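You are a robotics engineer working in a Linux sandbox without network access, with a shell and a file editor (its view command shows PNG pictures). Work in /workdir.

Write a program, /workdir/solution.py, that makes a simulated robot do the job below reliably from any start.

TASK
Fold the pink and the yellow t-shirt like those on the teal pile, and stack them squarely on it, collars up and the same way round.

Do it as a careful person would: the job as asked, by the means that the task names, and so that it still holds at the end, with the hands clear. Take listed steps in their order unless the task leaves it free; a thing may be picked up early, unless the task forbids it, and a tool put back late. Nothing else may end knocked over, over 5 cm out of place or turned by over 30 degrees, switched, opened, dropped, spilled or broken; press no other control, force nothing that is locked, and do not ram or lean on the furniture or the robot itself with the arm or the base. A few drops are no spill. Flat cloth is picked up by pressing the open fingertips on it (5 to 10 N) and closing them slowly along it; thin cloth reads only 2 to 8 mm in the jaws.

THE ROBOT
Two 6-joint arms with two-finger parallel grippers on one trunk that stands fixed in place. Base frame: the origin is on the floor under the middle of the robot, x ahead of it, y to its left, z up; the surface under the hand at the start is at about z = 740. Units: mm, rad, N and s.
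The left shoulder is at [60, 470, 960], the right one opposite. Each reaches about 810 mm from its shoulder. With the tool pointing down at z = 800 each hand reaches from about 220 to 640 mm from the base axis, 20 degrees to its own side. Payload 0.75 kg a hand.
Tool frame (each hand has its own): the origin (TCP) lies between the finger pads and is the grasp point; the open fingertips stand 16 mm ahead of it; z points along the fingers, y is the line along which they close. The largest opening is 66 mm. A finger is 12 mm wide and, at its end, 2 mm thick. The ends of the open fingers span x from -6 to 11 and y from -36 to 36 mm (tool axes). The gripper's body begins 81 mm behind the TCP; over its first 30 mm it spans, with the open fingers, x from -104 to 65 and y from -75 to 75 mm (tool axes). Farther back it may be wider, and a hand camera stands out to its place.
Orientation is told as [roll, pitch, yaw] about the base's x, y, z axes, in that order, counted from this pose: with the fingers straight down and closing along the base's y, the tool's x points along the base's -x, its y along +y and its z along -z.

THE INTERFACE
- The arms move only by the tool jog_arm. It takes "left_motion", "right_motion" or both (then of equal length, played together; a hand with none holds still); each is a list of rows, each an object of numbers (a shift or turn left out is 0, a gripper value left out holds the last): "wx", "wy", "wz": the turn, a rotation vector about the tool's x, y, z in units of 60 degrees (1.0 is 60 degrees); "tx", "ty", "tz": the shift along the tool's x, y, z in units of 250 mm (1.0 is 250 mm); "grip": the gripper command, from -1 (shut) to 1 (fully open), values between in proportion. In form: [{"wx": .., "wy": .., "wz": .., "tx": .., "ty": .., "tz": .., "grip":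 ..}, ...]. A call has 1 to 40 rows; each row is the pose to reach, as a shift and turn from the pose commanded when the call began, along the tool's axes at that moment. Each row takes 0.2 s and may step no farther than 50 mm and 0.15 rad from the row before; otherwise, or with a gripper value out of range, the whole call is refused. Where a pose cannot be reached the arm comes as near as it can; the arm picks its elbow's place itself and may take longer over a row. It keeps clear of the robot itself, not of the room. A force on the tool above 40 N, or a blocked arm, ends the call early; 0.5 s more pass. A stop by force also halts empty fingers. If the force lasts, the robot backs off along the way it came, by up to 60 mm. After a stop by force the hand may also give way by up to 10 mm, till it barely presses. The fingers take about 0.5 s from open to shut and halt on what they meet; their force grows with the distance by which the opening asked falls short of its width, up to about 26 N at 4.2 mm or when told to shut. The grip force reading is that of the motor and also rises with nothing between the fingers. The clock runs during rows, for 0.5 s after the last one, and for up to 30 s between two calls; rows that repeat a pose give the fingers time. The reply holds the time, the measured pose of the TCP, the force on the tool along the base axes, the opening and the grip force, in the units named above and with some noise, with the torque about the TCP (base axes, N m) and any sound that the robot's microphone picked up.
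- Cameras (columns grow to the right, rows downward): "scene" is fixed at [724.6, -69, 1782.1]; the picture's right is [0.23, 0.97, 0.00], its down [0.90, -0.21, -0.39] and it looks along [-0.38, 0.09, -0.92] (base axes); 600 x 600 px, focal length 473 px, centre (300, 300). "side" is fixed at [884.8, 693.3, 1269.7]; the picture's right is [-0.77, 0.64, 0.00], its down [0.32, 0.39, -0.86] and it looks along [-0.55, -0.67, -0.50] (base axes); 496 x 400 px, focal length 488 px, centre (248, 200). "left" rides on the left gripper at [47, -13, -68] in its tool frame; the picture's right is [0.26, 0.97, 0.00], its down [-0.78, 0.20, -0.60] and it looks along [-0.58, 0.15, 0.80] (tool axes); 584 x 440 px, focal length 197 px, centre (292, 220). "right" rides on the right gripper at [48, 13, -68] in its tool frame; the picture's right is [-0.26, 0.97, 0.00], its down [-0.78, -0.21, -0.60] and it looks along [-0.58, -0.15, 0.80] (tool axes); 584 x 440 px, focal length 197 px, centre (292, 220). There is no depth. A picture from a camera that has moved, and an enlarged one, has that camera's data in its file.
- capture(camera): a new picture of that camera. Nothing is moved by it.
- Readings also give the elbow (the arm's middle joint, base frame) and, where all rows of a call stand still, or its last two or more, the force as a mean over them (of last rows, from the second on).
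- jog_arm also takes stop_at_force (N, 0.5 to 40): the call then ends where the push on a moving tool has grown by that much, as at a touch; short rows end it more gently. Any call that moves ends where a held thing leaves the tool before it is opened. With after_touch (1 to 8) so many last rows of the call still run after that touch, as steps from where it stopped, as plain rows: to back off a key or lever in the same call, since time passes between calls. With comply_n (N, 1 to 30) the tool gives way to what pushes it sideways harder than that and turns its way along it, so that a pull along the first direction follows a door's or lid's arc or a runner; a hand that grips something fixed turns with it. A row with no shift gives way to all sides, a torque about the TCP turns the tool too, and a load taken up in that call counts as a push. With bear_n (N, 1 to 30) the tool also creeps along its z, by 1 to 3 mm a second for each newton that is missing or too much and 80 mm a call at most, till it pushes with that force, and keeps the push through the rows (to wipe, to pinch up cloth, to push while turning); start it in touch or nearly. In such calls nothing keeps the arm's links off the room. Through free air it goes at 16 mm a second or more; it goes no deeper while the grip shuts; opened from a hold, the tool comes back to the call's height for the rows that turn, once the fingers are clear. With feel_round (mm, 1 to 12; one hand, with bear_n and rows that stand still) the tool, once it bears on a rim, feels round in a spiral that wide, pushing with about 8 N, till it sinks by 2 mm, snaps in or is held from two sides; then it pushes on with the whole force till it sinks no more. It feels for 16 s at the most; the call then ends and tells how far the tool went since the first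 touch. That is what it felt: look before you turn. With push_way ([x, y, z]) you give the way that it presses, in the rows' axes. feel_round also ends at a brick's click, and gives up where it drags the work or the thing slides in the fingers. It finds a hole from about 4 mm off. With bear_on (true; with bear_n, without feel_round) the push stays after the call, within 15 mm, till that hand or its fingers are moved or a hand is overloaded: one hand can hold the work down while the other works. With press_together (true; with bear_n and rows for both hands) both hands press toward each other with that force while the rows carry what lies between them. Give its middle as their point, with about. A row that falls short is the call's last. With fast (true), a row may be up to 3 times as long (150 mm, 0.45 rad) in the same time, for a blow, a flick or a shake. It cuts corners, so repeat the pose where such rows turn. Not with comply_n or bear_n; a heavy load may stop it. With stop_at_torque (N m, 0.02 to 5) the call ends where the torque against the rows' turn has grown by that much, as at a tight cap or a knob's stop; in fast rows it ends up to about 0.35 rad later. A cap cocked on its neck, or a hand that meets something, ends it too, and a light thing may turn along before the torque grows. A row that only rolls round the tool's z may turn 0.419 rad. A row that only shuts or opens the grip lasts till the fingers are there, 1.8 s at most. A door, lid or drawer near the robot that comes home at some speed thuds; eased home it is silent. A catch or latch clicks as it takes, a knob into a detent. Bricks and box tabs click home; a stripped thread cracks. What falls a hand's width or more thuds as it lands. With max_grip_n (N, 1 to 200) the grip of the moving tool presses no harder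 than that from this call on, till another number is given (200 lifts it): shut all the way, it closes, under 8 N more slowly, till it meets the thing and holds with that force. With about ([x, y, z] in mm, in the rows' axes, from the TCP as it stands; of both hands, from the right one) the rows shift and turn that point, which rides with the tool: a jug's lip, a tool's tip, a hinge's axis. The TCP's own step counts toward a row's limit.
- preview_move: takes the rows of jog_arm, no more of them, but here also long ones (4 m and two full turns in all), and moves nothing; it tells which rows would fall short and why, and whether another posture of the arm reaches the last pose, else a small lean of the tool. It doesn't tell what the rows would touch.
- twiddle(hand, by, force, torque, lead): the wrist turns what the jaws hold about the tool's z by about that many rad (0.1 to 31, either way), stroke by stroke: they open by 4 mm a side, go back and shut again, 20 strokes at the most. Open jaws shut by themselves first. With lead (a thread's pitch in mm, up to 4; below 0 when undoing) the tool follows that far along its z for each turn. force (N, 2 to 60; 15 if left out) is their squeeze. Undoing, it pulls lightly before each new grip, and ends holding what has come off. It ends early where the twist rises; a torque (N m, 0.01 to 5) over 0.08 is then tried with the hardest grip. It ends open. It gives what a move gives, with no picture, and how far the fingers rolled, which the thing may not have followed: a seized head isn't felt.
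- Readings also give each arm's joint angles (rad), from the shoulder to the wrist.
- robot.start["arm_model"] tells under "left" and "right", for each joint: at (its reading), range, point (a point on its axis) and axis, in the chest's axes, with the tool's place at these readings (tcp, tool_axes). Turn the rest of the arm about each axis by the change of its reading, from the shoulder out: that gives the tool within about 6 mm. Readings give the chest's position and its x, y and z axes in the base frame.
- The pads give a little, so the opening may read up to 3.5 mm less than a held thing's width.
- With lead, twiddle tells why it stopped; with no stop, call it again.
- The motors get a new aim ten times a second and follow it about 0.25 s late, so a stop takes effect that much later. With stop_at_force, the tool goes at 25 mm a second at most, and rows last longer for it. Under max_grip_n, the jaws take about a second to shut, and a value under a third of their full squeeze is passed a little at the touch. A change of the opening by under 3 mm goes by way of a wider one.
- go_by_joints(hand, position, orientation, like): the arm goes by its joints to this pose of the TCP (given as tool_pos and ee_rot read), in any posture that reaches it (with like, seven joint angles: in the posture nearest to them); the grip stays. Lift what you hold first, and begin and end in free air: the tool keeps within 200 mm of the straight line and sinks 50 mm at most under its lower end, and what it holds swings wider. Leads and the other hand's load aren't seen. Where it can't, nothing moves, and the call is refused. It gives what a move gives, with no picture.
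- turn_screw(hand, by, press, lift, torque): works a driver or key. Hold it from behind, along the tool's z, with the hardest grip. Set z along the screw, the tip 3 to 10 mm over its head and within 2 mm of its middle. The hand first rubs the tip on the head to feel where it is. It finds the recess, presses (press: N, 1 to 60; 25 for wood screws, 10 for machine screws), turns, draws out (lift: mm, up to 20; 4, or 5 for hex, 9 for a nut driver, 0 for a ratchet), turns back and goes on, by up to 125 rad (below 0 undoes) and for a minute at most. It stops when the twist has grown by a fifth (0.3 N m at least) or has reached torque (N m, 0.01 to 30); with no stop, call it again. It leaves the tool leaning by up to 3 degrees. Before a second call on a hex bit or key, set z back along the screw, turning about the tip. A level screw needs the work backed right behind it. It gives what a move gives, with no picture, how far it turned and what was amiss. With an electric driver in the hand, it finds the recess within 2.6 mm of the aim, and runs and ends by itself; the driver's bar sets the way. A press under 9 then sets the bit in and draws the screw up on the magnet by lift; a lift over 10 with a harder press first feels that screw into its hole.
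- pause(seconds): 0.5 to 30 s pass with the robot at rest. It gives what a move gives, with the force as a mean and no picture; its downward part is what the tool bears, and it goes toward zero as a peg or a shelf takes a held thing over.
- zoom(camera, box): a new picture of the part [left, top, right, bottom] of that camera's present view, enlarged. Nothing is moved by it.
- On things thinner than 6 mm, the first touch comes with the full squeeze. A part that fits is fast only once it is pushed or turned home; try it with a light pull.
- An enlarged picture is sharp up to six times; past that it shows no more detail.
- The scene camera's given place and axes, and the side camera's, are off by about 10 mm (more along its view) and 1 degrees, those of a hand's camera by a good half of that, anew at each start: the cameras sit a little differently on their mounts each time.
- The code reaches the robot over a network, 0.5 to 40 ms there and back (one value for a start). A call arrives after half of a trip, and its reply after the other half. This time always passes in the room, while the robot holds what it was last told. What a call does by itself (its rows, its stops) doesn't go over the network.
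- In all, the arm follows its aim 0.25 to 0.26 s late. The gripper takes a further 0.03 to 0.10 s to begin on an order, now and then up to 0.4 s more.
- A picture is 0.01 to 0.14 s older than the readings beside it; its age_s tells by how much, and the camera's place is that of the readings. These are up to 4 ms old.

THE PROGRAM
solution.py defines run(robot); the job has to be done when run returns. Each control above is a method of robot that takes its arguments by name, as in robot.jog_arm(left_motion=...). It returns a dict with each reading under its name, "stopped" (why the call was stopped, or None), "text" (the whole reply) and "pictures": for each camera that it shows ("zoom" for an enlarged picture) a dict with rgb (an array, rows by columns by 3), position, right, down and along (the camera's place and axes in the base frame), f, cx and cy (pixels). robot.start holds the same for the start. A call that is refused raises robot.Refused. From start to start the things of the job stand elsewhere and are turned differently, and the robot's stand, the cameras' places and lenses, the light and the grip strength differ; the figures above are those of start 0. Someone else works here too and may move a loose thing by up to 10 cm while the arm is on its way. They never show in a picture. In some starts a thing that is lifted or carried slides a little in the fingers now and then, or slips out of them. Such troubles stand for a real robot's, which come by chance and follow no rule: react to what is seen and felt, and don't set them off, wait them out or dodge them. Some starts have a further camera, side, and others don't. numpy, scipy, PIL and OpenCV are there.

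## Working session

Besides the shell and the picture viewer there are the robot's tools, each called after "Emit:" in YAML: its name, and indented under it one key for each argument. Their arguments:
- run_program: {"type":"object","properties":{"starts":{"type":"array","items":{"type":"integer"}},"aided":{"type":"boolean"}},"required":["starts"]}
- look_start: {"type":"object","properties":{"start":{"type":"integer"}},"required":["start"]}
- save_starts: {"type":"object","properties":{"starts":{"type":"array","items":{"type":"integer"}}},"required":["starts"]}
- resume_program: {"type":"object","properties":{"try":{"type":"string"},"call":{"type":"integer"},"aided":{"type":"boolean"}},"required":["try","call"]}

Start 0 reads:
t: 0.0
left_tool_pos: [371.8, 292.5, 1017.3]
left_ee_rot: [0.009, 0.018, -0.002]
left_contact_force: [-0.4, -0.3, 0.0]
left_ft_torque: [-0.03, 0.02, 0.01]
left_gripper_width: 65.9
left_finger_force: 0.1
left_joint angles: [0.518, 0.021, 0.0, 1.689, 0.002, 1.452, 0.515]
left_elbow: [117.9, 438.2, 1258.5]
right_tool_pos: [348.4, -40.7, 965.6]
right_ee_rot: [-0.018, 0.016, 0.007]
right_contact_force: [0.5, -0.6, 0.3]
right_ft_torque: [0.02, -0.02, -0.01]
right_gripper_width: 66.1
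right_finger_force: 0.1
right_joint angles: [0.979, 0.616, 0.0, 0.972, 0.003, 1.578, 0.97]
right_elbow: [183.6, -288.5, 1171.9]
chest position: [-0.1, -0.2, 960.1]
chest axes: [[1.0, 0.0, 0.0], [0.0, 1.0, 0.0], [0.0, 0.0, 1.0]]
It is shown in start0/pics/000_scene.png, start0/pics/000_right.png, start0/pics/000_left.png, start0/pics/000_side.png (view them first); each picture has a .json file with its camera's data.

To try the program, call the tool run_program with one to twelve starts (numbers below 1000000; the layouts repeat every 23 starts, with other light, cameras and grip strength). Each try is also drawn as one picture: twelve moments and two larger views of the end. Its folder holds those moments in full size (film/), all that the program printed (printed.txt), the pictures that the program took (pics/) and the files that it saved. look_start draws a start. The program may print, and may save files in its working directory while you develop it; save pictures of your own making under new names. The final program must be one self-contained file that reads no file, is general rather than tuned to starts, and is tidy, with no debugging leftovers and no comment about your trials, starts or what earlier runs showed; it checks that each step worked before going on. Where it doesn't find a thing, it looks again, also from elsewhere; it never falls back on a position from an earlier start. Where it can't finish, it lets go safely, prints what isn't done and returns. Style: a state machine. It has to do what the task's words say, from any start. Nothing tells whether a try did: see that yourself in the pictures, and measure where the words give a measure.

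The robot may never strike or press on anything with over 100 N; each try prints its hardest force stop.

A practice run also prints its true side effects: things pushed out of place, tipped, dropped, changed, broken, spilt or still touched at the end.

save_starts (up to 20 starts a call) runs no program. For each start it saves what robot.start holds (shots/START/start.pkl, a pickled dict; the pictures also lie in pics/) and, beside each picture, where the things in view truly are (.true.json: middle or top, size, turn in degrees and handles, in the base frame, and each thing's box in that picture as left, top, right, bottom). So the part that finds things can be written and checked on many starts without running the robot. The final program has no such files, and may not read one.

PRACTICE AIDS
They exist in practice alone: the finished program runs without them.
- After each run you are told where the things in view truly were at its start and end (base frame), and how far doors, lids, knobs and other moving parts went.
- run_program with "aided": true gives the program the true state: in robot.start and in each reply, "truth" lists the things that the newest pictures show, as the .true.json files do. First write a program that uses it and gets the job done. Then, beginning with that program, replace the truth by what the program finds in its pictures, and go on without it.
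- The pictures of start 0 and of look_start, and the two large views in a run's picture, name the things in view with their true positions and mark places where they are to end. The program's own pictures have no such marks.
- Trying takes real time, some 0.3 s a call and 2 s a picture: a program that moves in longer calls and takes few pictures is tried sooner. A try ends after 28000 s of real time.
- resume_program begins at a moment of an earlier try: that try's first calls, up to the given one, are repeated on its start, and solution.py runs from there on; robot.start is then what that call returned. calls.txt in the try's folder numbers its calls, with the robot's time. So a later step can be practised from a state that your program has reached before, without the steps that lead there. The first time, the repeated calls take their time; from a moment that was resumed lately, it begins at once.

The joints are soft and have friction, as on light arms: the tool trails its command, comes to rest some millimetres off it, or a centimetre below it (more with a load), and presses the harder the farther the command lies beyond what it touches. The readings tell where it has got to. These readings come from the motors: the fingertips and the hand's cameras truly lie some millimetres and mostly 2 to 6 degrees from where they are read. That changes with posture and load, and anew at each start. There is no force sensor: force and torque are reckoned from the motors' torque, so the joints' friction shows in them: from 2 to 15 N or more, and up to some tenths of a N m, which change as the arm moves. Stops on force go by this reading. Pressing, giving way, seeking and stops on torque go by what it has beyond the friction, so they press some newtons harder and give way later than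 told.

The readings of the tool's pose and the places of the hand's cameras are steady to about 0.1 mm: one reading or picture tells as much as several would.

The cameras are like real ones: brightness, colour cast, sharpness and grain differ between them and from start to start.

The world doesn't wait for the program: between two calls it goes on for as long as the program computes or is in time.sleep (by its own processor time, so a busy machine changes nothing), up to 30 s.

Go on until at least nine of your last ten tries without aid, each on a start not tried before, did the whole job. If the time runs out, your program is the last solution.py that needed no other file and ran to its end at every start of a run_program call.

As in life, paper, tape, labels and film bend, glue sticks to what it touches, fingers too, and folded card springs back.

```bash
cd /workdir; ls -laR . | head -50; cat start0/pics/*.json; nproc; free -g; python3 -c "import cv2, scipy, numpy; print(cv2.__version__, scipy.__version__, numpy.__version__)"
```

```text
.:
total 16
drwxr-xr-x  4 agent agent 4096 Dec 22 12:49 .
drwxr-xr-x 22 root  root  4096 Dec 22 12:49 ..
drwxr-xr-x  2 agent agent 4096 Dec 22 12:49 pics
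drwxr-xr-x  3 agent agent 4096 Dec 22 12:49 start0

./pics:
total 8
drwxr-xr-x 2 agent agent 4096 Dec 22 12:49 .
drwxr-xr-x 4 agent agent 4096 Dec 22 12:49 ..

./start0:
total 12
drwxr-xr-x 3 agent agent 4096 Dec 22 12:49 .
drwxr-xr-x 4 agent agent 4096 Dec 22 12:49 ..
drwxr-xr-x 2 agent agent 4096 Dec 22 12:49 pics

./start0/pics:
total 1284
drwxr-xr-x 2 agent agent   4096 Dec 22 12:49 .
drwxr-xr-x 3 agent agent   4096 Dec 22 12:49 ..
-rw-r--r-- 1 agent agent    194 Jan  1  1970 000_left.json
-rw-r--r-- 1 agent agent 307788 Jan  1  1970 000_left.png
-rw-r--r-- 1 agent agent    197 Jan  1  1970 000_right.json
-rw-r--r-- 1 agent agent 306282 Jan  1  1970 000_right.png
-rw-r--r-- 1 agent agent    193 Jan  1  1970 000_scene.json
-rw-r--r-- 1 agent agent 427181 Jan  1  1970 000_scene.png
-rw-r--r-- 1 agent agent    194 Jan  1  1970 000_side.json
-rw-r--r-- 1 agent agent 239540 Jan  1  1970 000_side.png
{"position": [325.9, 280.0, 1085.1], "right": [-0.254, 0.9671, 0.0134], "down": [0.7869, 0.1986, 0.5843], "along": [0.5624, 0.159, -0.8114], "f": 197.1, "cx": 292.0, "cy": 220.0, "age_s": 0.038}{"position": [302.1, -26.6, 1034.0], "right": [0.2495, 0.9681, -0.022], "down": [0.7862, -0.1892, 0.5882], "along": [0.5653, -0.1641, -0.8084], "f": 197.1, "cx": 292.0, "cy": 220.0, "age_s": 0.032}{"position": [724.6, -69.0, 1782.1], "right": [0.2264, 0.974, 0.0], "down": [0.8955, -0.2081, -0.3934], "along": [-0.3832, 0.089, -0.9194], "f": 472.9, "cx": 300.0, "cy": 300.0, "age_s": 0.039}{"position": [884.8, 693.3, 1269.7], "right": [-0.7707, 0.6372, 0.0], "down": [0.3208, 0.388, -0.864], "along": [-0.5506, -0.6659, -0.5035], "f": 488.4, "cx": 248.0, "cy": 200.0, "age_s": 0.037}2
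               total        used        free      shared  buff/cache   available
Mem:               3           0           3           0           0           3
Swap:              0           0           0
4.12.0 1.16.1 2.3.5
```

View /workdir/start0/pics/000_scene.png

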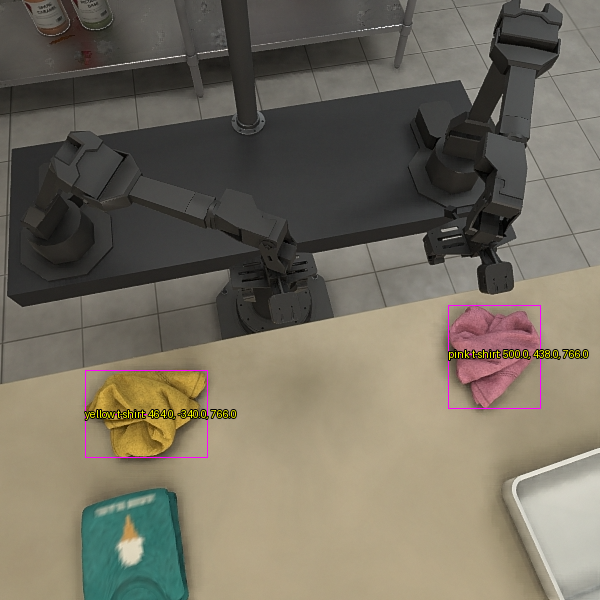

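View /workdir/start0/pics/000_right.png

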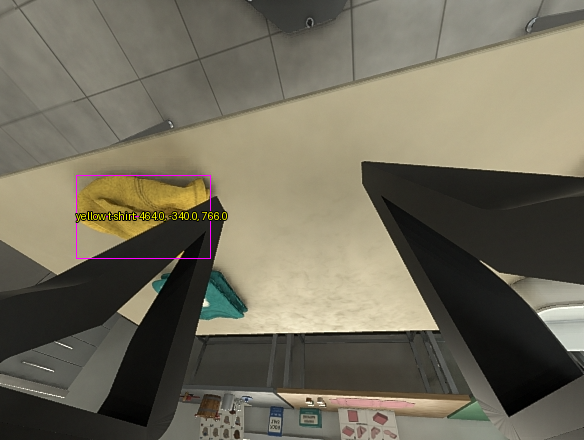

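View /workdir/start0/pics/000_left.png

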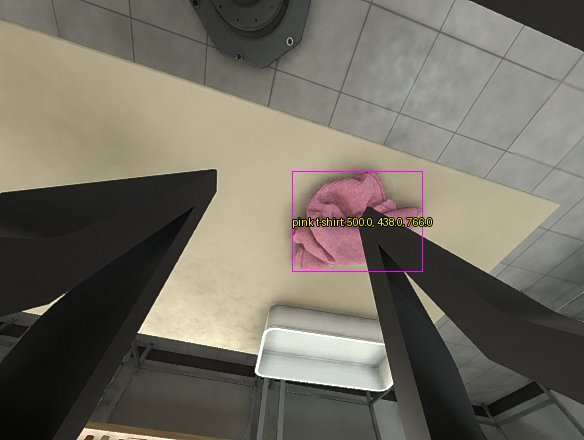

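View /workdir/start0/pics/000_side.png

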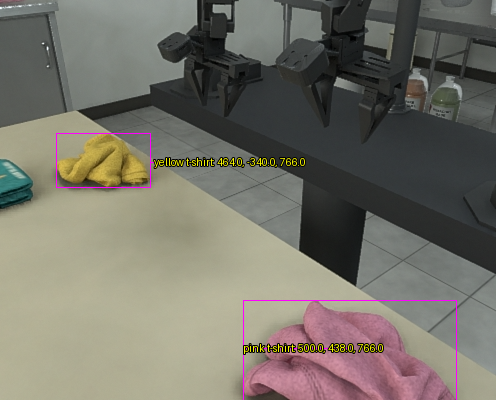

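Emit:
save_starts:
  starts: [0,1,2,3,4,5,6,7,8,9,10,11]

```text
shots/0: start.pkl, pics/000_scene.true.json, pics/000_right.true.json, pics/000_left.true.json, pics/000_side.true.json
shots/1: start.pkl, pics/000_scene.true.json, pics/000_right.true.json, pics/000_left.true.json, pics/000_side.true.json
shots/2: start.pkl, pics/000_scene.true.json, pics/000_right.true.json, pics/000_left.true.json, pics/000_side.true.json
shots/3: start.pkl, pics/000_scene.true.json, pics/000_right.true.json, pics/000_left.true.json, pics/000_side.true.json
shots/4: start.pkl, pics/000_scene.true.json, pics/000_right.true.json, pics/000_left.true.json, pics/000_side.true.json
shots/5: start.pkl, pics/000_scene.true.json, pics/000_right.true.json, pics/000_left.true.json, pics/000_side.true.json
shots/6: start.pkl, pics/000_scene.true.json, pics/000_right.true.json, pics/000_left.true.json, pics/000_side.true.json
shots/7: start.pkl, pics/000_scene.true.json, pics/000_right.true.json, pics/000_left.true.json, pics/000_side.true.json
shots/8: start.pkl, pics/000_scene.true.json, pics/000_right.true.json, pics/000_left.true.json, pics/000_side.true.json
shots/9: start.pkl, pics/000_scene.true.json, pics/000_right.true.json, pics/000_left.true.json, pics/000_side.true.json
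shots/10: start.pkl, pics/000_scene.true.json, pics/000_right.true.json, pics/000_left.true.json, pics/000_side.true.json
shots/11: start.pkl, pics/000_scene.true.json, pics/000_right.true.json, pics/000_left.true.json, pics/000_side.true.json
```

Emit:
save_starts:
  starts: [12,13,14,15,16,17,18,19,20,21,22,23,24,46]

```text
shots/12: start.pkl, pics/000_scene.true.json, pics/000_right.true.json, pics/000_left.true.json, pics/000_side.true.json
shots/13: start.pkl, pics/000_scene.true.json, pics/000_right.true.json, pics/000_left.true.json, pics/000_side.true.json
shots/14: start.pkl, pics/000_scene.true.json, pics/000_right.true.json, pics/000_left.true.json, pics/000_side.true.json
shots/15: start.pkl, pics/000_scene.true.json, pics/000_right.true.json, pics/000_left.true.json, pics/000_side.true.json
shots/16: start.pkl, pics/000_scene.true.json, pics/000_right.true.json, pics/000_left.true.json, pics/000_side.true.json
shots/17: start.pkl, pics/000_scene.true.json, pics/000_right.true.json, pics/000_left.true.json, pics/000_side.true.json
shots/18: start.pkl, pics/000_scene.true.json, pics/000_right.true.json, pics/000_left.true.json, pics/000_side.true.json
shots/19: start.pkl, pics/000_scene.true.json, pics/000_right.true.json, pics/000_left.true.json, pics/000_side.true.json
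shots/20: start.pkl, pics/000_scene.true.json, pics/000_right.true.json, pics/000_left.true.json, pics/000_side.true.json
shots/21: start.pkl, pics/000_scene.true.json, pics/000_right.true.json, pics/000_left.true.json, pics/000_side.true.json
shots/22: start.pkl, pics/000_scene.true.json, pics/000_right.true.json, pics/000_left.true.json, pics/000_side.true.json
shots/23: start.pkl, pics/000_scene.true.json, pics/000_right.true.json, pics/000_left.true.json, pics/000_side.true.json
shots/24: start.pkl, pics/000_scene.true.json, pics/000_right.true.json, pics/000_left.true.json, pics/000_side.true.json
shots/46: start.pkl, pics/000_scene.true.json, pics/000_right.true.json, pics/000_left.true.json, pics/000_side.true.json
```

```bash
cd /workdir; ls shots/0/pics; cat shots/0/pics/000_scene.true.json; echo; cat shots/1/pics/000_scene.true.json; echo;  python3 -c "
import pickle
d=pickle.load(open('shots/0/start.pkl','rb'))
for k,v in d.items():
    if k!='pictures': print(k,':',v)
print({k:(list(v.keys()),v['rgb'].shape) for k,v in d['pictures'].items()})
"; pip list 2>/dev/null; which gcc g++ cc clang
```

```text
000_left.json
000_left.png
000_left.true.json
000_right.json
000_right.png
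000_right.true.json
000_scene.json
000_scene.png
000_scene.true.json
000_side.json
000_side.png
000_side.true.json
{"time_s": 0.0, "things": [{"name": "pink t-shirt", "centre": [500.0, 438.0, 766.0], "corners": [[382.0, 440.0, 745.0], [462.0, 345.0, 771.0], [622.0, 378.0, 747.0], [501.0, 552.0, 748.0]], "top_z": 813.0, "own_corners": [[518.0, 437.0, 741.0], [469.0, 482.0, 741.0], [438.0, 510.0, 745.0], [584.0, 386.0, 741.0]], "lies_open": 0.24, "neck": [467.0, 548.0, 741.0], "box": [448, 305, 540, 408]}, {"name": "yellow t-shirt", "centre": [464.0, -340.0, 766.0], "corners": [[385.0, -424.0, 748.0], [548.0, -422.0, 745.0], [554.0, -297.0, 771.0], [414.0, -214.0, 747.0]], "top_z": 813.0, "own_corners": [[450.0, -327.0, 741.0], [456.0, -393.0, 741.0], [460.0, -435.0, 745.0], [437.0, -245.0, 741.0]], "lies_open": 0.24, "neck": [413.0, -444.0, 741.0], "box": [85, 370, 207, 457]}]}
{"time_s": 0.0, "things": [{"name": "pink t-shirt", "centre": [484.0, 434.0, 766.0], "corners": [[397.0, 384.0, 771.0], [544.0, 313.0, 747.0], [555.0, 524.0, 748.0], [393.0, 508.0, 745.0]], "top_z": 813.0, "own_corners": [[498.0, 422.0, 741.0], [487.0, 488.0, 741.0], [480.0, 529.0, 745.0], [519.0, 342.0, 741.0]], "lies_open": 0.24, "neck": [525.0, 542.0, 741.0], "box": [421, 342, 533, 422]}, {"name": "yellow t-shirt", "centre": [427.0, -356.0, 766.0], "corners": [[356.0, -446.0, 748.0], [518.0, -430.0, 745.0], [514.0, -306.0, 771.0], [367.0, -235.0, 747.0]], "top_z": 813.0, "own_corners": [[413.0, -344.0, 741.0], [424.0, -410.0, 741.0], [431.0, -451.0, 745.0], [392.0, -264.0, 741.0]], "lies_open": 0.24, "neck": [386.0, -464.0, 741.0], "box": [75, 352, 187, 433]}]}
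stopped : None
text : t: 0.0
left_tool_pos: [371.8, 292.5, 1017.3]
left_ee_rot: [0.009, 0.018, -0.002]
left_contact_force: [-0.4, -0.3, 0.0]
left_ft_torque: [-0.03, 0.02, 0.01]
left_gripper_width: 65.9
left_finger_force: 0.1
left_joint angles: [0.518, 0.021, 0.0, 1.689, 0.002, 1.452, 0.515]
left_elbow: [117.9, 438.2, 1258.5]
right_tool_pos: [348.4, -40.7, 965.6]
right_ee_rot: [-0.018, 0.016, 0.007]
right_contact_force: [0.5, -0.6, 0.3]
right_ft_torque: [0.02, -0.02, -0.01]
right_gripper_width: 66.1
right_finger_force: 0.1
right_joint angles: [0.979, 0.616, 0.0, 0.972, 0.003, 1.578, 0.97]
right_elbow: [183.6, -288.5, 1171.9]
chest position: [-0.1, -0.2, 960.1]
chest axes: [[1.0, 0.0, 0.0], [0.0, 1.0, 0.0], [0.0, 0.0, 1.0]]
t : 0.0
left_tool_pos : [371.8, 292.5, 1017.3]
left_ee_rot : [0.009, 0.018, -0.002]
left_contact_force : [-0.4, -0.3, 0.0]
left_ft_torque : [-0.03, 0.02, 0.01]
left_gripper_width : 65.9
left_finger_force : 0.1
left_joint angles : [0.518, 0.021, 0.0, 1.689, 0.002, 1.452, 0.515]
left_elbow : [117.9, 438.2, 1258.5]
right_tool_pos : [348.4, -40.7, 965.6]
right_ee_rot : [-0.018, 0.016, 0.007]
right_contact_force : [0.5, -0.6, 0.3]
right_ft_torque : [0.02, -0.02, -0.01]
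right_gripper_width : 66.1
right_finger_force : 0.1
right_joint angles : [0.979, 0.616, 0.0, 0.972, 0.003, 1.578, 0.97]
right_elbow : [183.6, -288.5, 1171.9]
chest position : [-0.1, -0.2, 960.1]
chest axes : [[1.0, 0.0, 0.0], [0.0, 1.0, 0.0], [0.0, 0.0, 1.0]]
arm_model : {'left': {'at': [0.51784, 0.02077, 0.0, 1.6893, 0.00087, 1.45211, 0.51452], 'range': [[-3.05433, 3.05433], [-1.81514, 1.22173], [0.0, 0.0], [0.03491, 3.10669], [-3.05433, 3.05433], [-1.8326, 2.19911], [-3.05433, 3.05433]], 'point': [[60.0, 470.0, -48.0], [60.0, 470.0, 0.0], [60.0, 470.0, 0.0], [117.1, 437.4, 298.7], [289.3, 339.4, 270.9], [375.3, 290.4, 257.0], [373.4, 291.4, 152.3]], 'axis': [[0.0, 0.0, -1.0], [0.4949, 0.8689, 0.0], [0.0, 0.0, 0.0], [0.4949, 0.8689, 0.0], [-0.8605, 0.4901, 0.1389], [0.4948, 0.869, -0.0009], [0.0184, -0.0094, 0.9998]], 'slides': [False, False, False, False, False, False, False], 'tcp': [371.7, 292.3, 57.3], 'tool_axes': [[-0.9998, 0.0022, 0.0176], [0.0023, 1.0, 0.0094], [-0.0176, 0.0094, -0.9998]]}, 'right': {'at': [0.97861, 0.6161, 0.0, 0.9718, 0.00279, 1.57795, 0.97128], 'range': [[-3.05433, 3.05433], [-1.81514, 1.22173], [0.0, 0.0], [0.03491, 3.10669], [-3.05433, 3.05433], [-1.8326, 2.19911], [-3.05433, 3.05433]], 'point': [[60.0, -470.0, -48.1], [60.0, -470.0, 0.0], [60.0, -470.0, 0.0], [183.9, -285.9, 210.4], [295.5, -119.9, 207.1], [351.3, -37.0, 205.4], [349.7, -38.9, 100.6]], 'axis': [[0.0, 0.0, 1.0], [-0.8297, 0.5582, 0.0], [0.0, 0.0, 0.0], [-0.8297, 0.5582, 0.0], [0.5581, 0.8296, -0.017], [-0.8297, 0.5583, 0.0028], [-0.0157, -0.0184, -0.9997]], 'slides': [False, False, False, False, False, False, False], 'tcp': [348.3, -40.7, 5.7], 'tool_axes': [[-0.9999, -0.0064, 0.015], [-0.0066, 0.9998, -0.0183], [-0.0149, -0.0184, -0.9997]]}}
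{'scene': (['position', 'right', 'down', 'along', 'f', 'cx', 'cy', 'age_s', 'rgb'], (600, 600, 3)), 'right': (['position', 'right', 'down', 'along', 'f', 'cx', 'cy', 'age_s', 'rgb'], (440, 584, 3)), 'left': (['position', 'right', 'down', 'along', 'f', 'cx', 'cy', 'age_s', 'rgb'], (440, 584, 3)), 'side': (['position', 'right', 'down', 'along', 'f', 'cx', 'cy', 'age_s', 'rgb'], (400, 496, 3))}which: no gcc in (/usr/local/sbin:/usr/local/bin:/usr/sbin:/usr/bin:/sbin:/bin)
which: no g++ in (/usr/local/sbin:/usr/local/bin:/usr/sbin:/usr/bin:/sbin:/bin)
which: no cc in (/usr/local/sbin:/usr/local/bin:/usr/sbin:/usr/bin:/sbin:/bin)
which: no clang in (/usr/local/sbin:/usr/local/bin:/usr/sbin:/usr/bin:/sbin:/bin)
```

```bash
cd /workdir; mkdir -p dev view; cat > dev/mont.py <<'E'
import pickle, numpy as np, cv2, json
S=list(range(23))+[23]
ims=[]
for s in S+[24,46]:
    d=pickle.load(open(f'shots/{s}/start.pkl','rb'))
    p=d['pictures']['scene']
    t=json.load(open(f'shots/{s}/pics/000_scene.true.json'))
    print(s,list(d['pictures']),p['position'],np.round(p['along'],2),p['f'],p['rgb'].shape,d['chest position'],[(x['name'][:4],x['centre'],x['top_z'],x['lies_open']) for x in t['things']])
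    im=p['rgb'][...,::-1].copy()
    im=cv2.resize(im,(480,480),interpolation=cv2.INTER_AREA)
    cv2.putText(im,str(s),(10,30),0,1,(0,0,255),2)
    ims.append(im)
for k in range(2):
    cv2.imwrite(f'view/m{k}.png',np.vstack([np.hstack(ims[k*12+r*4:k*12+r*4+4]) for r in range(3)]))
E
python3 dev/mont.py; python3 -c "help('modules')" 2>/dev/null | tr -s ' \n' ' ' | head -c 5000
```

```text
0 ['scene', 'right', 'left', 'side'] [ 724.6  -69.  1782.1] [-0.38  0.09 -0.92] 472.9 (600, 600, 3) [-0.1, -0.2, 960.1] [('pink', [500.0, 438.0, 766.0], 813.0, 0.24), ('yell', [464.0, -340.0, 766.0], 813.0, 0.24)]
1 ['scene', 'right', 'left', 'side'] [ 486.1   42.9 1832. ] [-0.19  0.02 -0.98] 464.6 (600, 600, 3) [0.2, 0.0, 960.0] [('pink', [484.0, 434.0, 766.0], 813.0, 0.24), ('yell', [427.0, -356.0, 766.0], 813.0, 0.24)]
2 ['scene', 'right', 'left', 'side'] [ 510.   -38.4 1813.1] [-0.21  0.1  -0.97] 451.8 (600, 600, 3) [-0.2, 0.0, 960.1] [('pink', [501.0, 382.0, 766.0], 813.0, 0.24), ('yell', [427.0, -301.0, 766.0], 813.0, 0.24)]
3 ['scene', 'right', 'left', 'side'] [ 678.7   41.1 1793.3] [-0.23 -0.04 -0.97] 474.7 (600, 600, 3) [-0.1, 0.0, 960.1] [('pink', [630.0, 354.0, 766.0], 813.0, 0.24), ('yell', [550.0, -397.0, 766.0], 813.0, 0.24)]
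4 ['scene', 'right', 'left', 'side'] [ 684.4   64.5 1815.3] [-0.24  0.   -0.97] 477.8 (600, 600, 3) [0.0, -0.1, 960.0] [('pink', [646.0, 426.0, 766.0], 813.0, 0.24), ('yell', [554.0, -267.0, 766.0], 813.0, 0.24)]
5 ['scene', 'right', 'left', 'side'] [ 113.7  -29.5 1799.4] [ 0.35  0.09 -0.93] 523.2 (600, 600, 3) [-0.2, 0.0, 960.0] [('pink', [487.0, 393.0, 766.0], 813.0, 0.24), ('yell', [421.0, -310.0, 766.0], 813.0, 0.24)]
6 ['scene', 'right', 'left', 'side'] [ 174.1  -91.7 1835.4] [ 0.14  0.08 -0.99] 508.2 (600, 600, 3) [0.2, 0.1, 960.1] [('pink', [359.0, 367.0, 766.0], 813.0, 0.24), ('yell', [315.0, -416.0, 766.0], 813.0, 0.24)]
7 ['scene', 'right', 'left', 'side'] [ 728.5   32.3 1776.2] [-0.37 -0.02 -0.93] 487.5 (600, 600, 3) [-0.1, -0.0, 959.9] [('pink', [518.0, 436.0, 766.0], 813.0, 0.24), ('yell', [496.0, -322.0, 766.0], 813.0, 0.24)]
 Please wait a moment while I gather a list of all available modules... OpenGL _stat fcntl readline PIL _statistics filecmp reprlib __future__ _string fileinput resource __hello__ _strptime fnmatch rlcompleter __phello__ _struct fractions robot_link _abc _suggestions fsspec runpy _aix_support _symtable ftplib sched _android_support _sysconfig functools scipy _apple_support _sysconfigdata__linux_x86_64-linux-gnu gc secrets _ast _testbuffer genericpath select _asyncio _testcapi getopt selectors _bisect _testclinic getpass shelve _blake2 _testclinic_limited gettext shlex _bz2 _testexternalinspection glfw shutil _codecs _testimportmultiple glob signal _codecs_cn _testinternalcapi graphlib site _codecs_hk _testlimitedcapi grp smtplib _codecs_iso2022 _testmultiphase gzip socket _codecs_jp _testsinglephase hashlib socketserver _codecs_kr _thread heapq sqlite3 _codecs_tw _threading_local hmac sre_compile _collections _tokenize html sre_constants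 _collections_abc _tracemalloc http sre_parse _colorize _typing idlelib ssl _compat_pickle _uuid imaplib stat _compression _warnings importlib statistics _contextvars _weakref importlib_resources string _csv _weakrefset inspect stringprep _ctypes _xxtestfuzz io struct _ctypes_test _zoneinfo ipaddress subprocess _curses abc itertools symtable _curses_panel absl json sys _datetime antigravity keyword sysconfig _dbm argparse linecache syslog _decimal array locale tabnanny _elementtree ast logging tarfile _functools asyncio lzma tempfile _gdbm atexit mailbox termios _hashlib base64 marshal test _heapq bdb math textwrap _imp binascii mimetypes this _interpchannels bisect mmap threading _interpqueues builtins modulefinder time _interpreters bz2 mujoco timeit _io cProfile multiprocessing tkinter _ios_support calendar netrc token _json cmath ntpath tokenize _locale cmd nturl2path tomllib _lsprof code numbers trace _lzma codecs numpy traceback _markupbase codeop opcode tracemalloc _md5 collections operator tty _multibytecodec colorsys optparse turtle _multiprocessing compileall os turtledemo _opcode concurrent pathlib types _opcode_metadata configparser pdb typing _operator contextlib pickle typing_extensions _osx_support contextvars pickletools unicodedata _pickle copy pkgutil unittest _posixshmem copyreg platform urllib _posixsubprocess csv plistlib uuid _py_abc ctypes poplib venv _pydatetime curses posix warnings _pydecimal cv2 posixpath wave _pyio dataclasses pprint weakref _pylong datetime profile webbrowser _pyrepl dbm pstats wsgiref _queue decimal pty xml _random difflib pwd xmlrpc _sha1 dis py_compile xxlimited _sha2 doctest pyclbr xxlimited_35 _sha3 email pydoc xxsubtype _signal encodings pydoc_data zipapp _sitebuiltins ensurepip pyexpat zipfile _socket enum queue zipimport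 _sqlite3 errno quopri zipp _sre etils random zlib _ssl faulthandler re zoneinfo Enter any module name to get more help. Or, type "modules spam" to search for modules whose name or summary contain the string "spam". Traceback (most recent call last):
  File "/workdir/dev/mont.py", line 8, in <module>
    print(s,list(d['pictures']),p['position'],np.round(p['along'],2),p['f'],p['rgb'].shape,d['chest position'],[(x['name'][:4],x['centre'],x['top_z'],x['lies_open']) for x in t['things']])
                                                                                                                                           ~^^^^^^^^^
KeyError: 'top_z'
```

View /workdir/view/m0.png

```text
The path /workdir/view/m0.png does not exist. Please provide a valid path.
```

View /workdir/view/m1.png

```text
The path /workdir/view/m1.png does not exist. Please provide a valid path.
```

```bash
cd /workdir; sed -i "s/x\['centre'\],x\['top_z'\],x\['lies_open'\]/x.get('centre'),x.get('top_z'),x.get('lies_open')/" dev/mont.py; python3 dev/mont.py; cat shots/8/pics/000_scene.true.json
```

```text
0 ['scene', 'right', 'left', 'side'] [ 724.6  -69.  1782.1] [-0.38  0.09 -0.92] 472.9 (600, 600, 3) [-0.1, -0.2, 960.1] [('pink', [500.0, 438.0, 766.0], 813.0, 0.24), ('yell', [464.0, -340.0, 766.0], 813.0, 0.24)]
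1 ['scene', 'right', 'left', 'side'] [ 486.1   42.9 1832. ] [-0.19  0.02 -0.98] 464.6 (600, 600, 3) [0.2, 0.0, 960.0] [('pink', [484.0, 434.0, 766.0], 813.0, 0.24), ('yell', [427.0, -356.0, 766.0], 813.0, 0.24)]
2 ['scene', 'right', 'left', 'side'] [ 510.   -38.4 1813.1] [-0.21  0.1  -0.97] 451.8 (600, 600, 3) [-0.2, 0.0, 960.1] [('pink', [501.0, 382.0, 766.0], 813.0, 0.24), ('yell', [427.0, -301.0, 766.0], 813.0, 0.24)]
3 ['scene', 'right', 'left', 'side'] [ 678.7   41.1 1793.3] [-0.23 -0.04 -0.97] 474.7 (600, 600, 3) [-0.1, 0.0, 960.1] [('pink', [630.0, 354.0, 766.0], 813.0, 0.24), ('yell', [550.0, -397.0, 766.0], 813.0, 0.24)]
4 ['scene', 'right', 'left', 'side'] [ 684.4   64.5 1815.3] [-0.24  0.   -0.97] 477.8 (600, 600, 3) [0.0, -0.1, 960.0] [('pink', [646.0, 426.0, 766.0], 813.0, 0.24), ('yell', [554.0, -267.0, 766.0], 813.0, 0.24)]
5 ['scene', 'right', 'left', 'side'] [ 113.7  -29.5 1799.4] [ 0.35  0.09 -0.93] 523.2 (600, 600, 3) [-0.2, 0.0, 960.0] [('pink', [487.0, 393.0, 766.0], 813.0, 0.24), ('yell', [421.0, -310.0, 766.0], 813.0, 0.24)]
6 ['scene', 'right', 'left', 'side'] [ 174.1  -91.7 1835.4] [ 0.14  0.08 -0.99] 508.2 (600, 600, 3) [0.2, 0.1, 960.1] [('pink', [359.0, 367.0, 766.0], 813.0, 0.24), ('yell', [315.0, -416.0, 766.0], 813.0, 0.24)]
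7 ['scene', 'right', 'left', 'side'] [ 728.5   32.3 1776.2] [-0.37 -0.02 -0.93] 487.5 (600, 600, 3) [-0.1, -0.0, 959.9] [('pink', [518.0, 436.0, 766.0], 813.0, 0.24), ('yell', [496.0, -322.0, 766.0], 813.0, 0.24)]
8 ['scene', 'right', 'left', 'side'] [ -19.7  263.3 1773.7] [ 0.32 -0.18 -0.93] 550.5 (600, 600, 3) [-0.1, -0.0, 959.9] [('pink', [318.0, 405.0, 766.0], 813.0, 0.24), ('yell', [283.0, -391.0, 766.0], 813.0, 0.24), ('laun', [670.0, 550.0, 775.0], None, None)]
9 ['scene', 'right', 'left', 'side'] [ 626.5   67.6 1782.9] [-0.27 -0.07 -0.96] 484.7 (600, 600, 3) [-0.0, 0.1, 959.9] [('pink', [537.0, 344.0, 766.0], 813.0, 0.24), ('yell', [470.0, -344.0, 766.0], 813.0, 0.24)]
10 ['scene', 'right', 'left', 'side'] [ -46.9   33.8 1751.2] [ 0.35 -0.11 -0.93] 512.0 (600, 600, 3) [0.1, 0.1, 960.0] [('pink', [416.0, 226.0, 766.0], 813.0, 0.24), ('yell', [324.0, -514.0, 766.0], 813.0, 0.24)]
11 ['scene', 'right', 'left', 'side'] [  64.9 -152.7 1808.2] [ 0.36  0.2  -0.91] 533.8 (600, 600, 3) [-0.0, -0.2, 960.1] [('pink', [418.0, 424.0, 766.0], 813.0, 0.24), ('yell', [383.0, -321.0, 766.0], 813.0, 0.24), ('laun', [770.0, 550.0, 775.0], None, None)]
12 ['scene', 'right', 'left', 'side'] [ 275.6 -114.2 1840.9] [ 0.13  0.11 -0.99] 541.6 (600, 600, 3) [0.1, 0.1, 960.0] [('pink', [511.0, 433.0, 766.0], 813.0, 0.24), ('yell', [431.0, -416.0, 766.0], 813.0, 0.25)]
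13 ['scene', 'right', 'left', 'side'] [ 626.5 -120.3 1750.9] [-0.38  0.14 -0.91] 462.6 (600, 600, 3) [-0.1, 0.1, 960.1] [('pink', [426.0, 336.0, 766.0], 813.0, 0.24), ('yell', [392.0, -418.0, 766.0], 813.0, 0.24)]
14 ['scene', 'right', 'left', 'side'] [ 160.9 -174.3 1800.6] [ 0.22  0.23 -0.95] 573.0 (600, 600, 3) [0.0, 0.0, 960.2] [('pink', [437.0, 349.0, 766.0], 813.0, 0.24), ('yell', [357.0, -346.0, 766.0], 813.0, 0.24)]
15 ['scene', 'right', 'left', 'side'] [ 201.5  103.5 1817.2] [ 0.22 -0.07 -0.97] 487.1 (600, 600, 3) [0.1, -0.0, 960.1] [('pink', [441.0, 371.0, 766.0], 813.0, 0.24), ('yell', [434.0, -359.0, 766.0], 813.0, 0.24)]
16 ['scene', 'right', 'left', 'side'] [  88.5 -227.6 1796.5] [ 0.25  0.33 -0.91] 648.8 (600, 600, 3) [0.1, -0.1, 960.0] [('pink', [376.0, 415.0, 766.0], 813.0, 0.24), ('yell', [312.0, -302.0, 766.0], 813.0, 0.24)]
17 ['scene', 'right', 'left', 'side'] [ 328.1 -140.2 1808.9] [-0.    0.11 -0.99] 476.7 (600, 600, 3) [0.0, 0.0, 959.9] [('pink', [454.0, 297.0, 766.0], 813.0, 0.24), ('yell', [421.0, -415.0, 766.0], 813.0, 0.24)]
18 ['scene', 'right', 'left', 'side'] [ 554.2  -22.2 1824.2] [-0.13 -0.03 -0.99] 494.0 (600, 600, 3) [0.1, -0.0, 960.0] [('pink', [619.0, 335.0, 766.0], 813.0, 0.24), ('yell', [529.0, -388.0, 766.0], 813.0, 0.24)]
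19 ['scene', 'right', 'left', 'side'] [ 495.8  -90.9 1801.1] [-0.15  0.03 -0.99] 469.1 (600, 600, 3) [0.0, -0.1, 960.0] [('pink', [571.0, 234.0, 766.0], 813.0, 0.24), ('yell', [467.0, -435.0, 766.0], 813.0, 0.24)]
20 ['scene', 'right', 'left', 'side'] [ 203.8 -206.3 1820.1] [ 0.31  0.2  -0.93] 553.4 (600, 600, 3) [-0.0, 0.0, 960.0] [('pink', [625.0, 449.0, 766.0], 813.0, 0.24), ('yell', [601.0, -428.0, 766.0], 813.0, 0.24)]
21 ['scene', 'right', 'left', 'side'] [ 809.7  162.9 2079.3] [-0.33 -0.18 -0.93] 699.6 (600, 600, 3) [-0.1, -0.1, 960.1] [('pink', [535.0, 285.0, 766.0], 813.0, 0.24), ('yell', [479.0, -517.0, 766.0], 813.0, 0.24)]
22 ['scene', 'right', 'left', 'side'] [  17.4  -59.9 1807.4] [ 0.2  -0.08 -0.98] 552.0 (600, 600, 3) [-0.1, 0.1, 960.1] [('pink', [328.0, 230.0, 766.0], 813.0, 0.24), ('yell', [285.0, -540.0, 766.0], 813.0, 0.24)]
23 ['scene', 'right', 'left', 'side'] [ 572.8 -268.1 1789.6] [-0.23  0.25 -0.94] 557.2 (600, 600, 3) [0.1, 0.0, 960.1] [('pink', [499.0, 438.0, 766.0], 813.0, 0.24), ('yell', [464.0, -340.0, 766.0], 813.0, 0.24)]
24 ['scene', 'right', 'left', 'side'] [ 702.5   77.9 1768.5] [-0.39 -0.01 -0.92] 479.1 (600, 600, 3) [-0.1, 0.0, 960.1] [('pink', [484.0, 434.0, 766.0], 813.0, 0.24), ('yell', [427.0, -356.0, 766.0], 813.0, 0.24)]
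46 ['scene', 'right', 'left', 'side'] [ 217.2 -111.7 1828.4] [ 0.2   0.11 -0.97] 533.0 (600, 600, 3) [0.1, 0.1, 960.0] [('pink', [499.0, 438.0, 766.0], 813.0, 0.24), ('yell', [464.0, -340.0, 766.0], 813.0, 0.24)]
{"time_s": 0.0, "things": [{"name": "pink t-shirt", "centre": [318.0, 405.0, 766.0], "corners": [[218.0, 465.0, 745.0], [239.0, 342.0, 771.0], [395.0, 293.0, 747.0], [376.0, 504.0, 748.0]], "top_z": 813.0, "own_corners": [[334.0, 395.0, 741.0], [314.0, 458.0, 741.0], [301.0, 498.0, 745.0], [366.0, 318.0, 741.0]], "lies_open": 0.24, "neck": [344.0, 517.0, 741.0], "box": [70, 322, 195, 449]}, {"name": "yellow t-shirt", "centre": [283.0, -391.0, 766.0], "corners": [[198.0, -468.0, 748.0], [361.0, -479.0, 745.0], [377.0, -356.0, 771.0], [245.0, -262.0, 747.0]], "top_z": 813.0, "own_corners": [[271.0, -377.0, 741.0], [271.0, -444.0, 741.0], [271.0, -486.0, 745.0], [264.0, -294.0, 741.0]], "lies_open": 0.24, "neck": [224.0, -490.0, 741.0], "box": [448, 181, 559, 260]}, {"name": "laundry basket", "centre": [670.0, 550.0, 775.0], "size": [390.0, 230.0, 70.0], "yaw": -85.0, "tilt": 0, "foot_top_z": [740.0, 810.0], "box": [0, 167, 114, 295]}]}
```

View /workdir/view/m0.png

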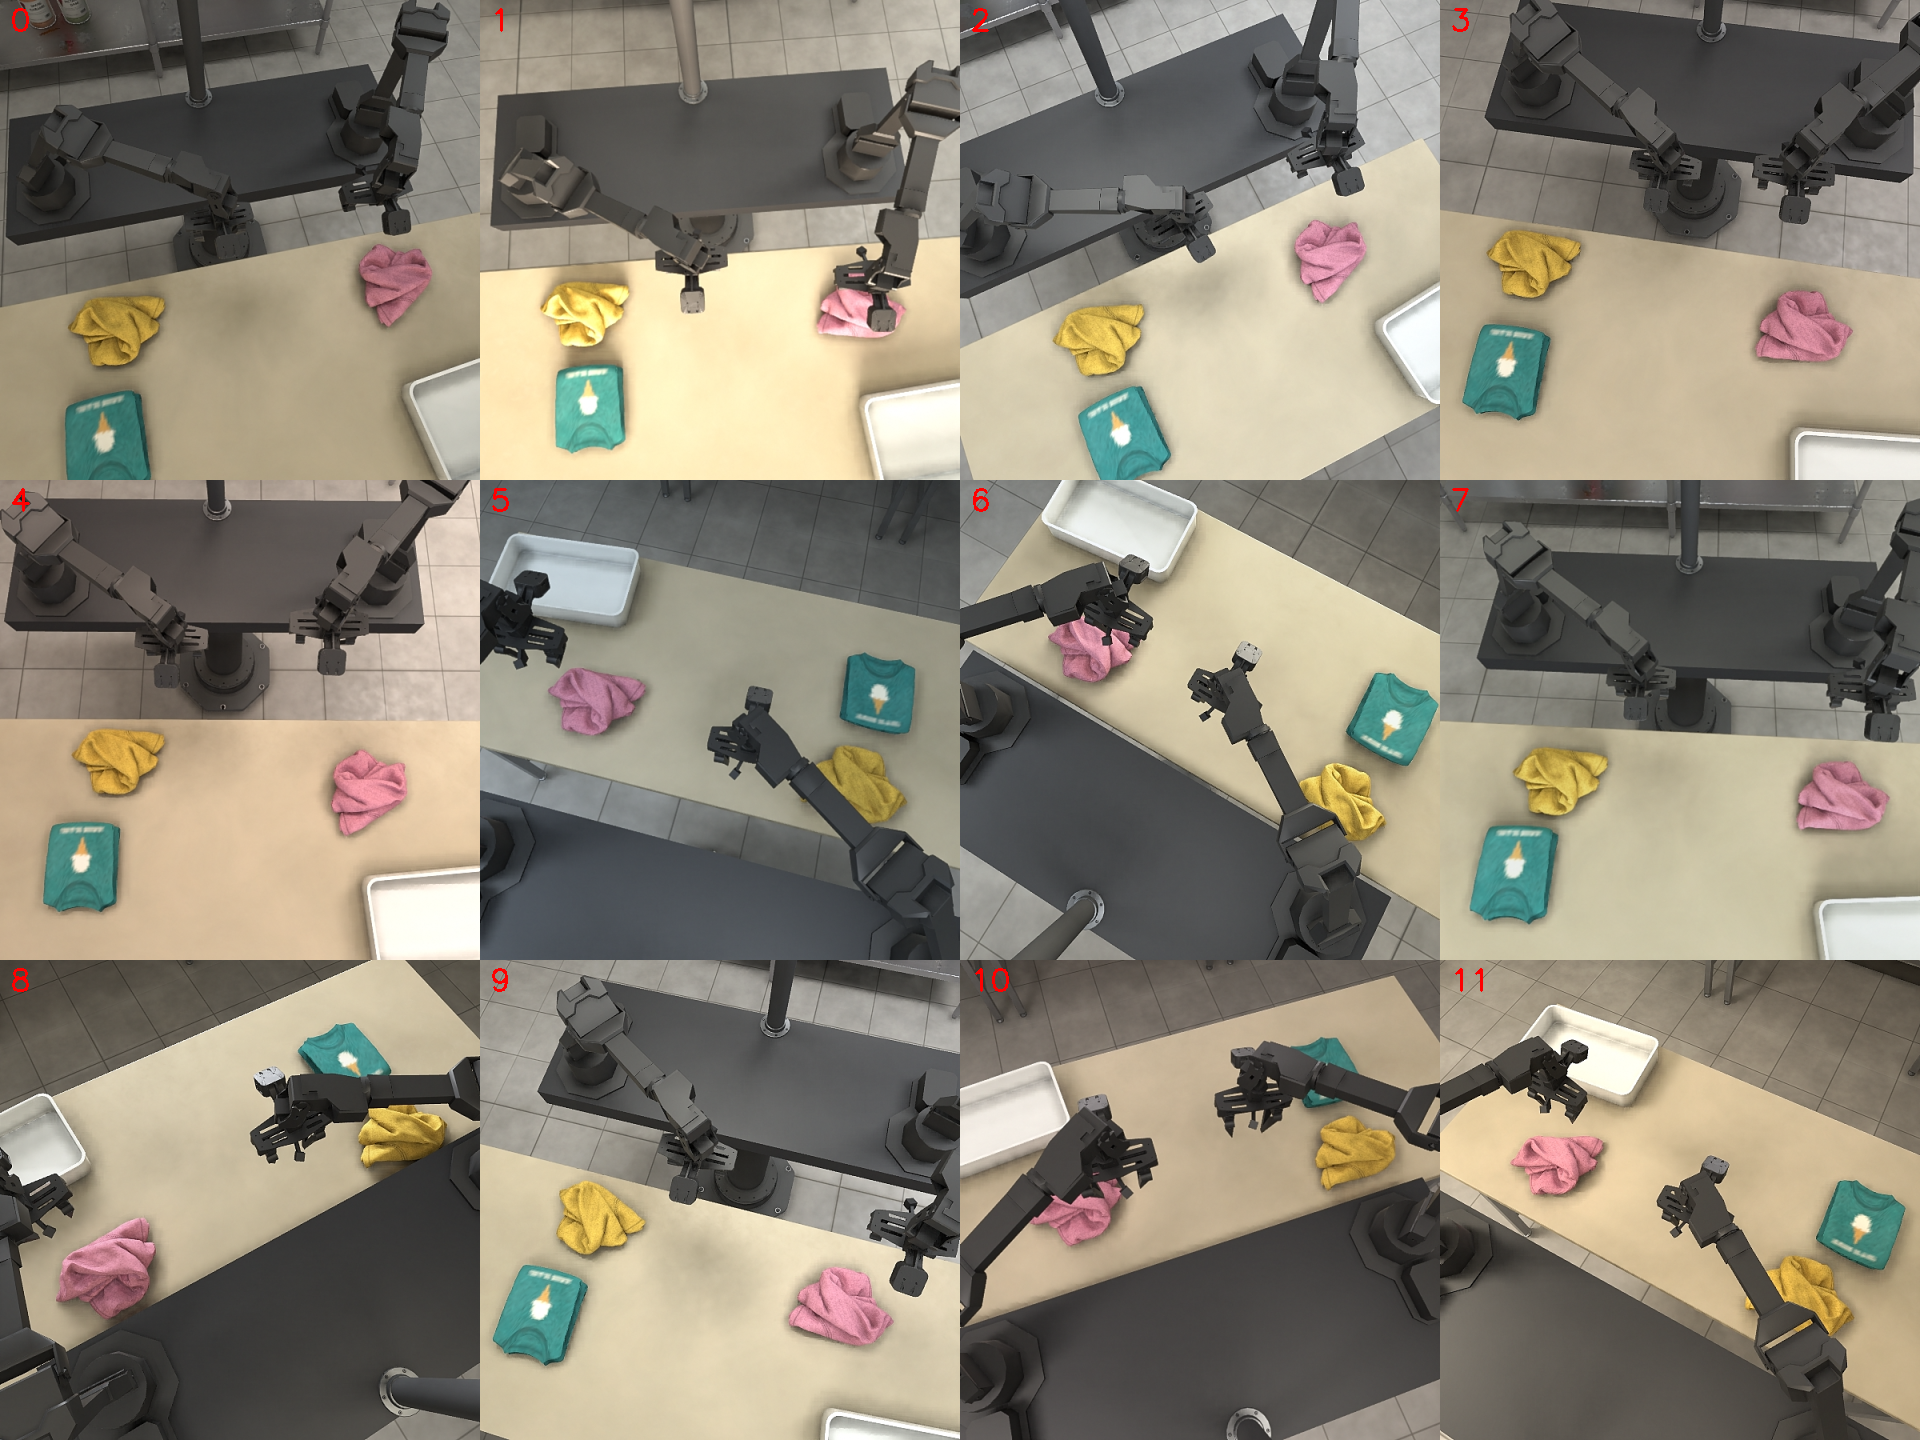

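View /workdir/view/m1.png

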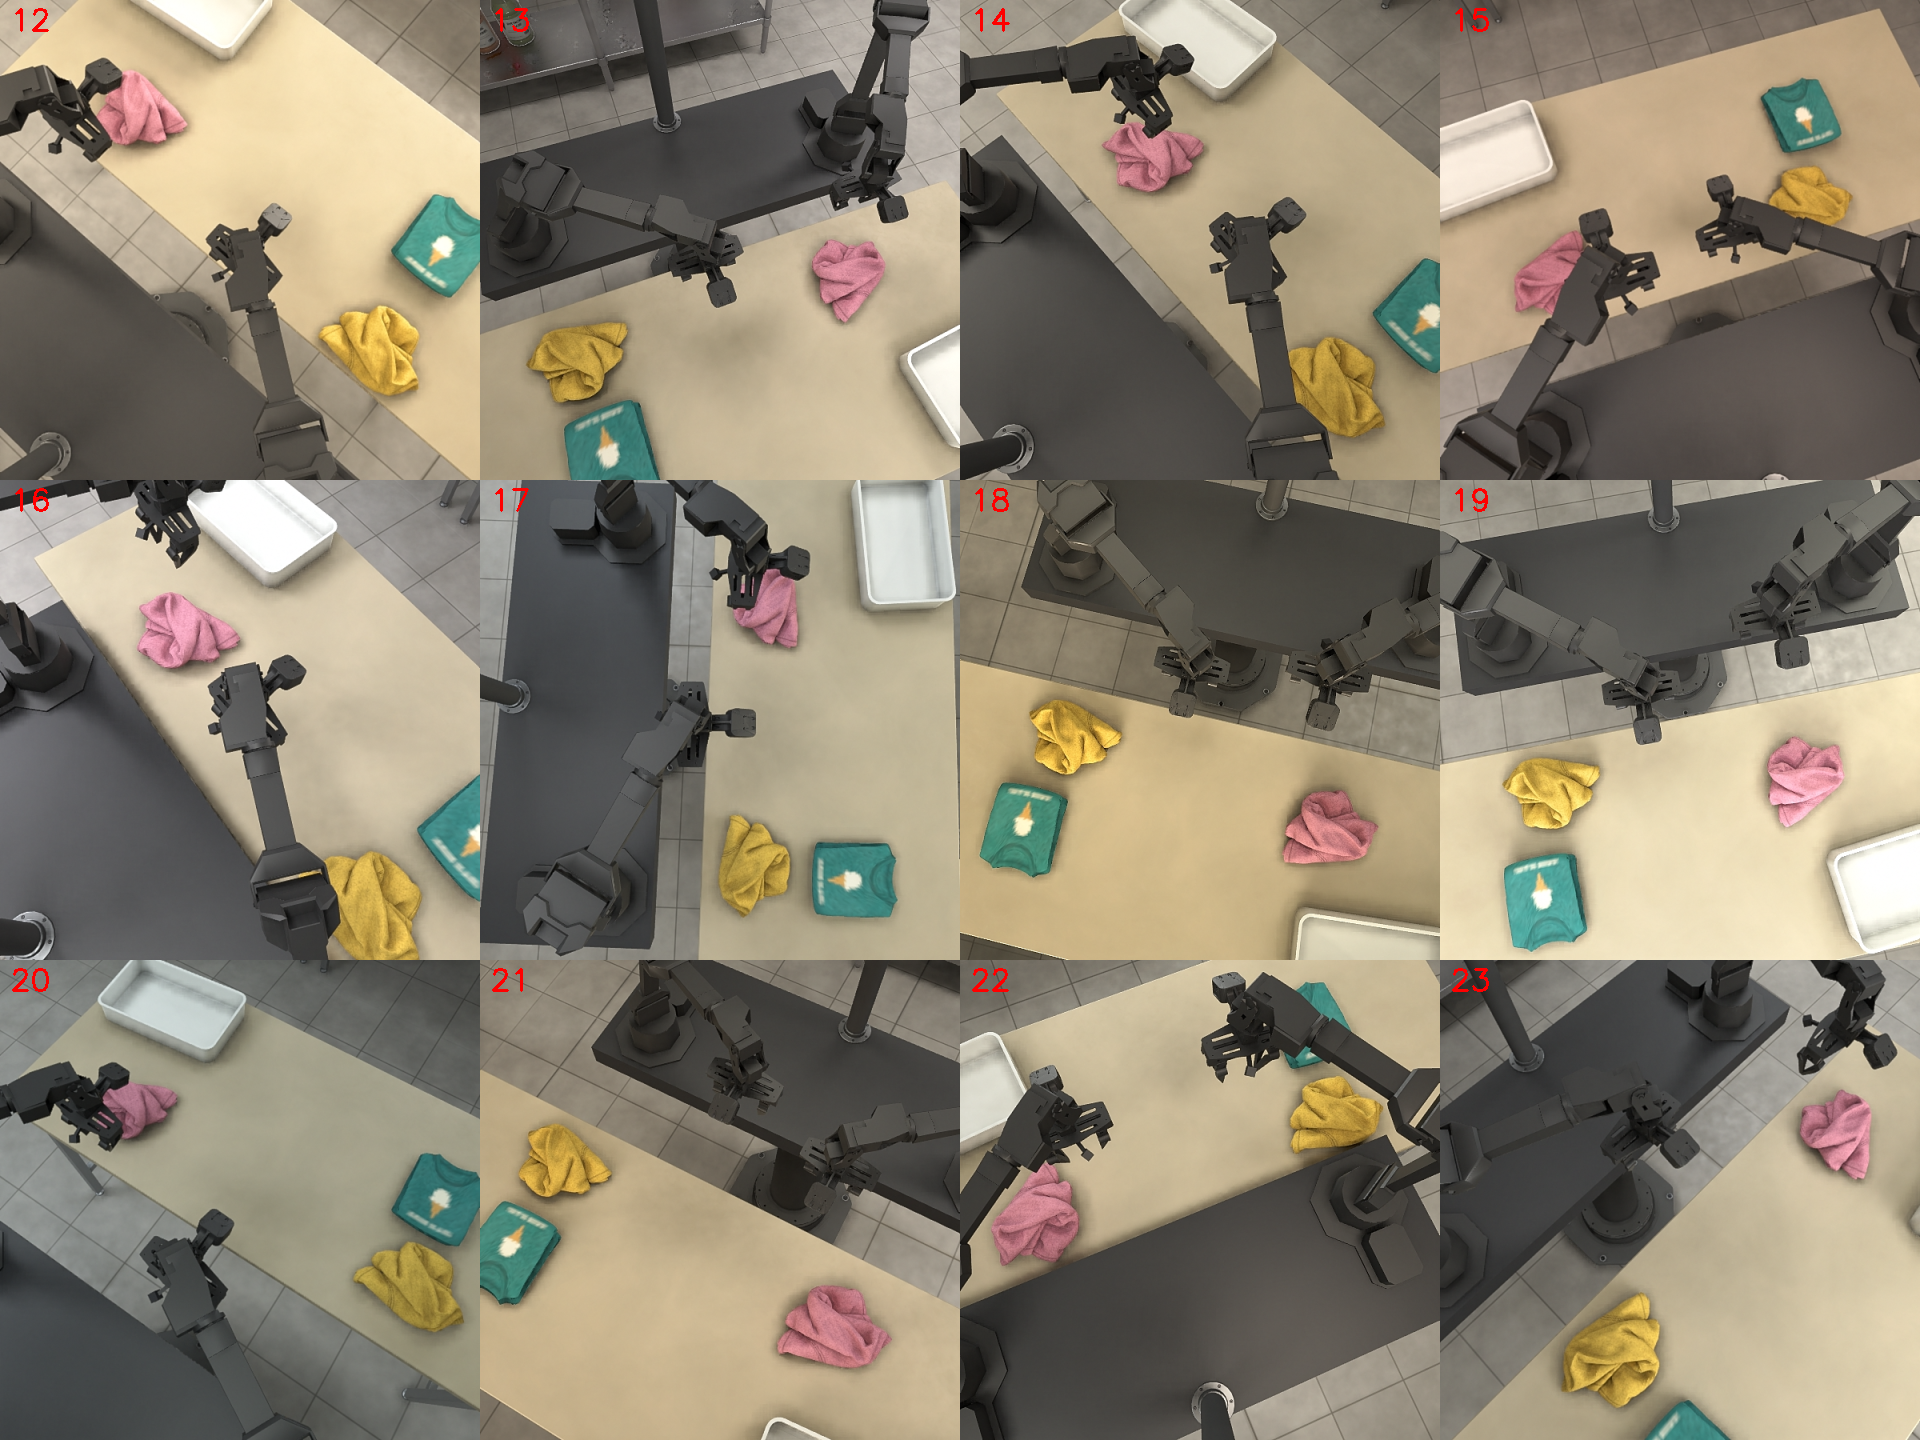

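```bash
cd /workdir; cat > solution.py <<'E'
import time, numpy as np
def run(robot):
    t=time.time()
    print(robot.start.get('truth'))
    for cam,box in [('scene',[430,290,560,420]),('scene',[80,350,215,485]),('scene',[70,470,200,600]),('scene',[0,300,300,600]),('side',[0,130,90,220]),('scene',[450,300,500,350]),('right',[140,250,260,340])]:
        r=robot.zoom(camera=cam,box=box)
        p=r['pictures']['zoom']
        print(time.time()-t,r.get('t'),{k:(v if k!='rgb' else v.shape) for k,v in p.items()}, list(r))
    r=robot.capture(camera='scene'); print(time.time()-t,r['text'],r.get('truth'))
    r=robot.pause(seconds=2); print(time.time()-t,r['t'])
    r=robot.jog_arm(right_motion=[{'tx':-i*30/250,'ty':-i*30/250} for i in range(1,11)]); print(time.time()-t,r['text'],list(r['pictures']),r.get('truth'))
    r=robot.capture(camera='right'); print(time.time()-t,r['text'],r.get('truth'))
    r=robot.zoom(camera='right',box=[150,100,430,310]); print(time.time()-t,r['text'],r.get('truth'))
    r=robot.preview_move(right_motion=[{'tx':-i*30/250,'tz':100/250} for i in range(1,11)]); print(time.time()-t,r['text'])
E
```

```text
(no output)
```

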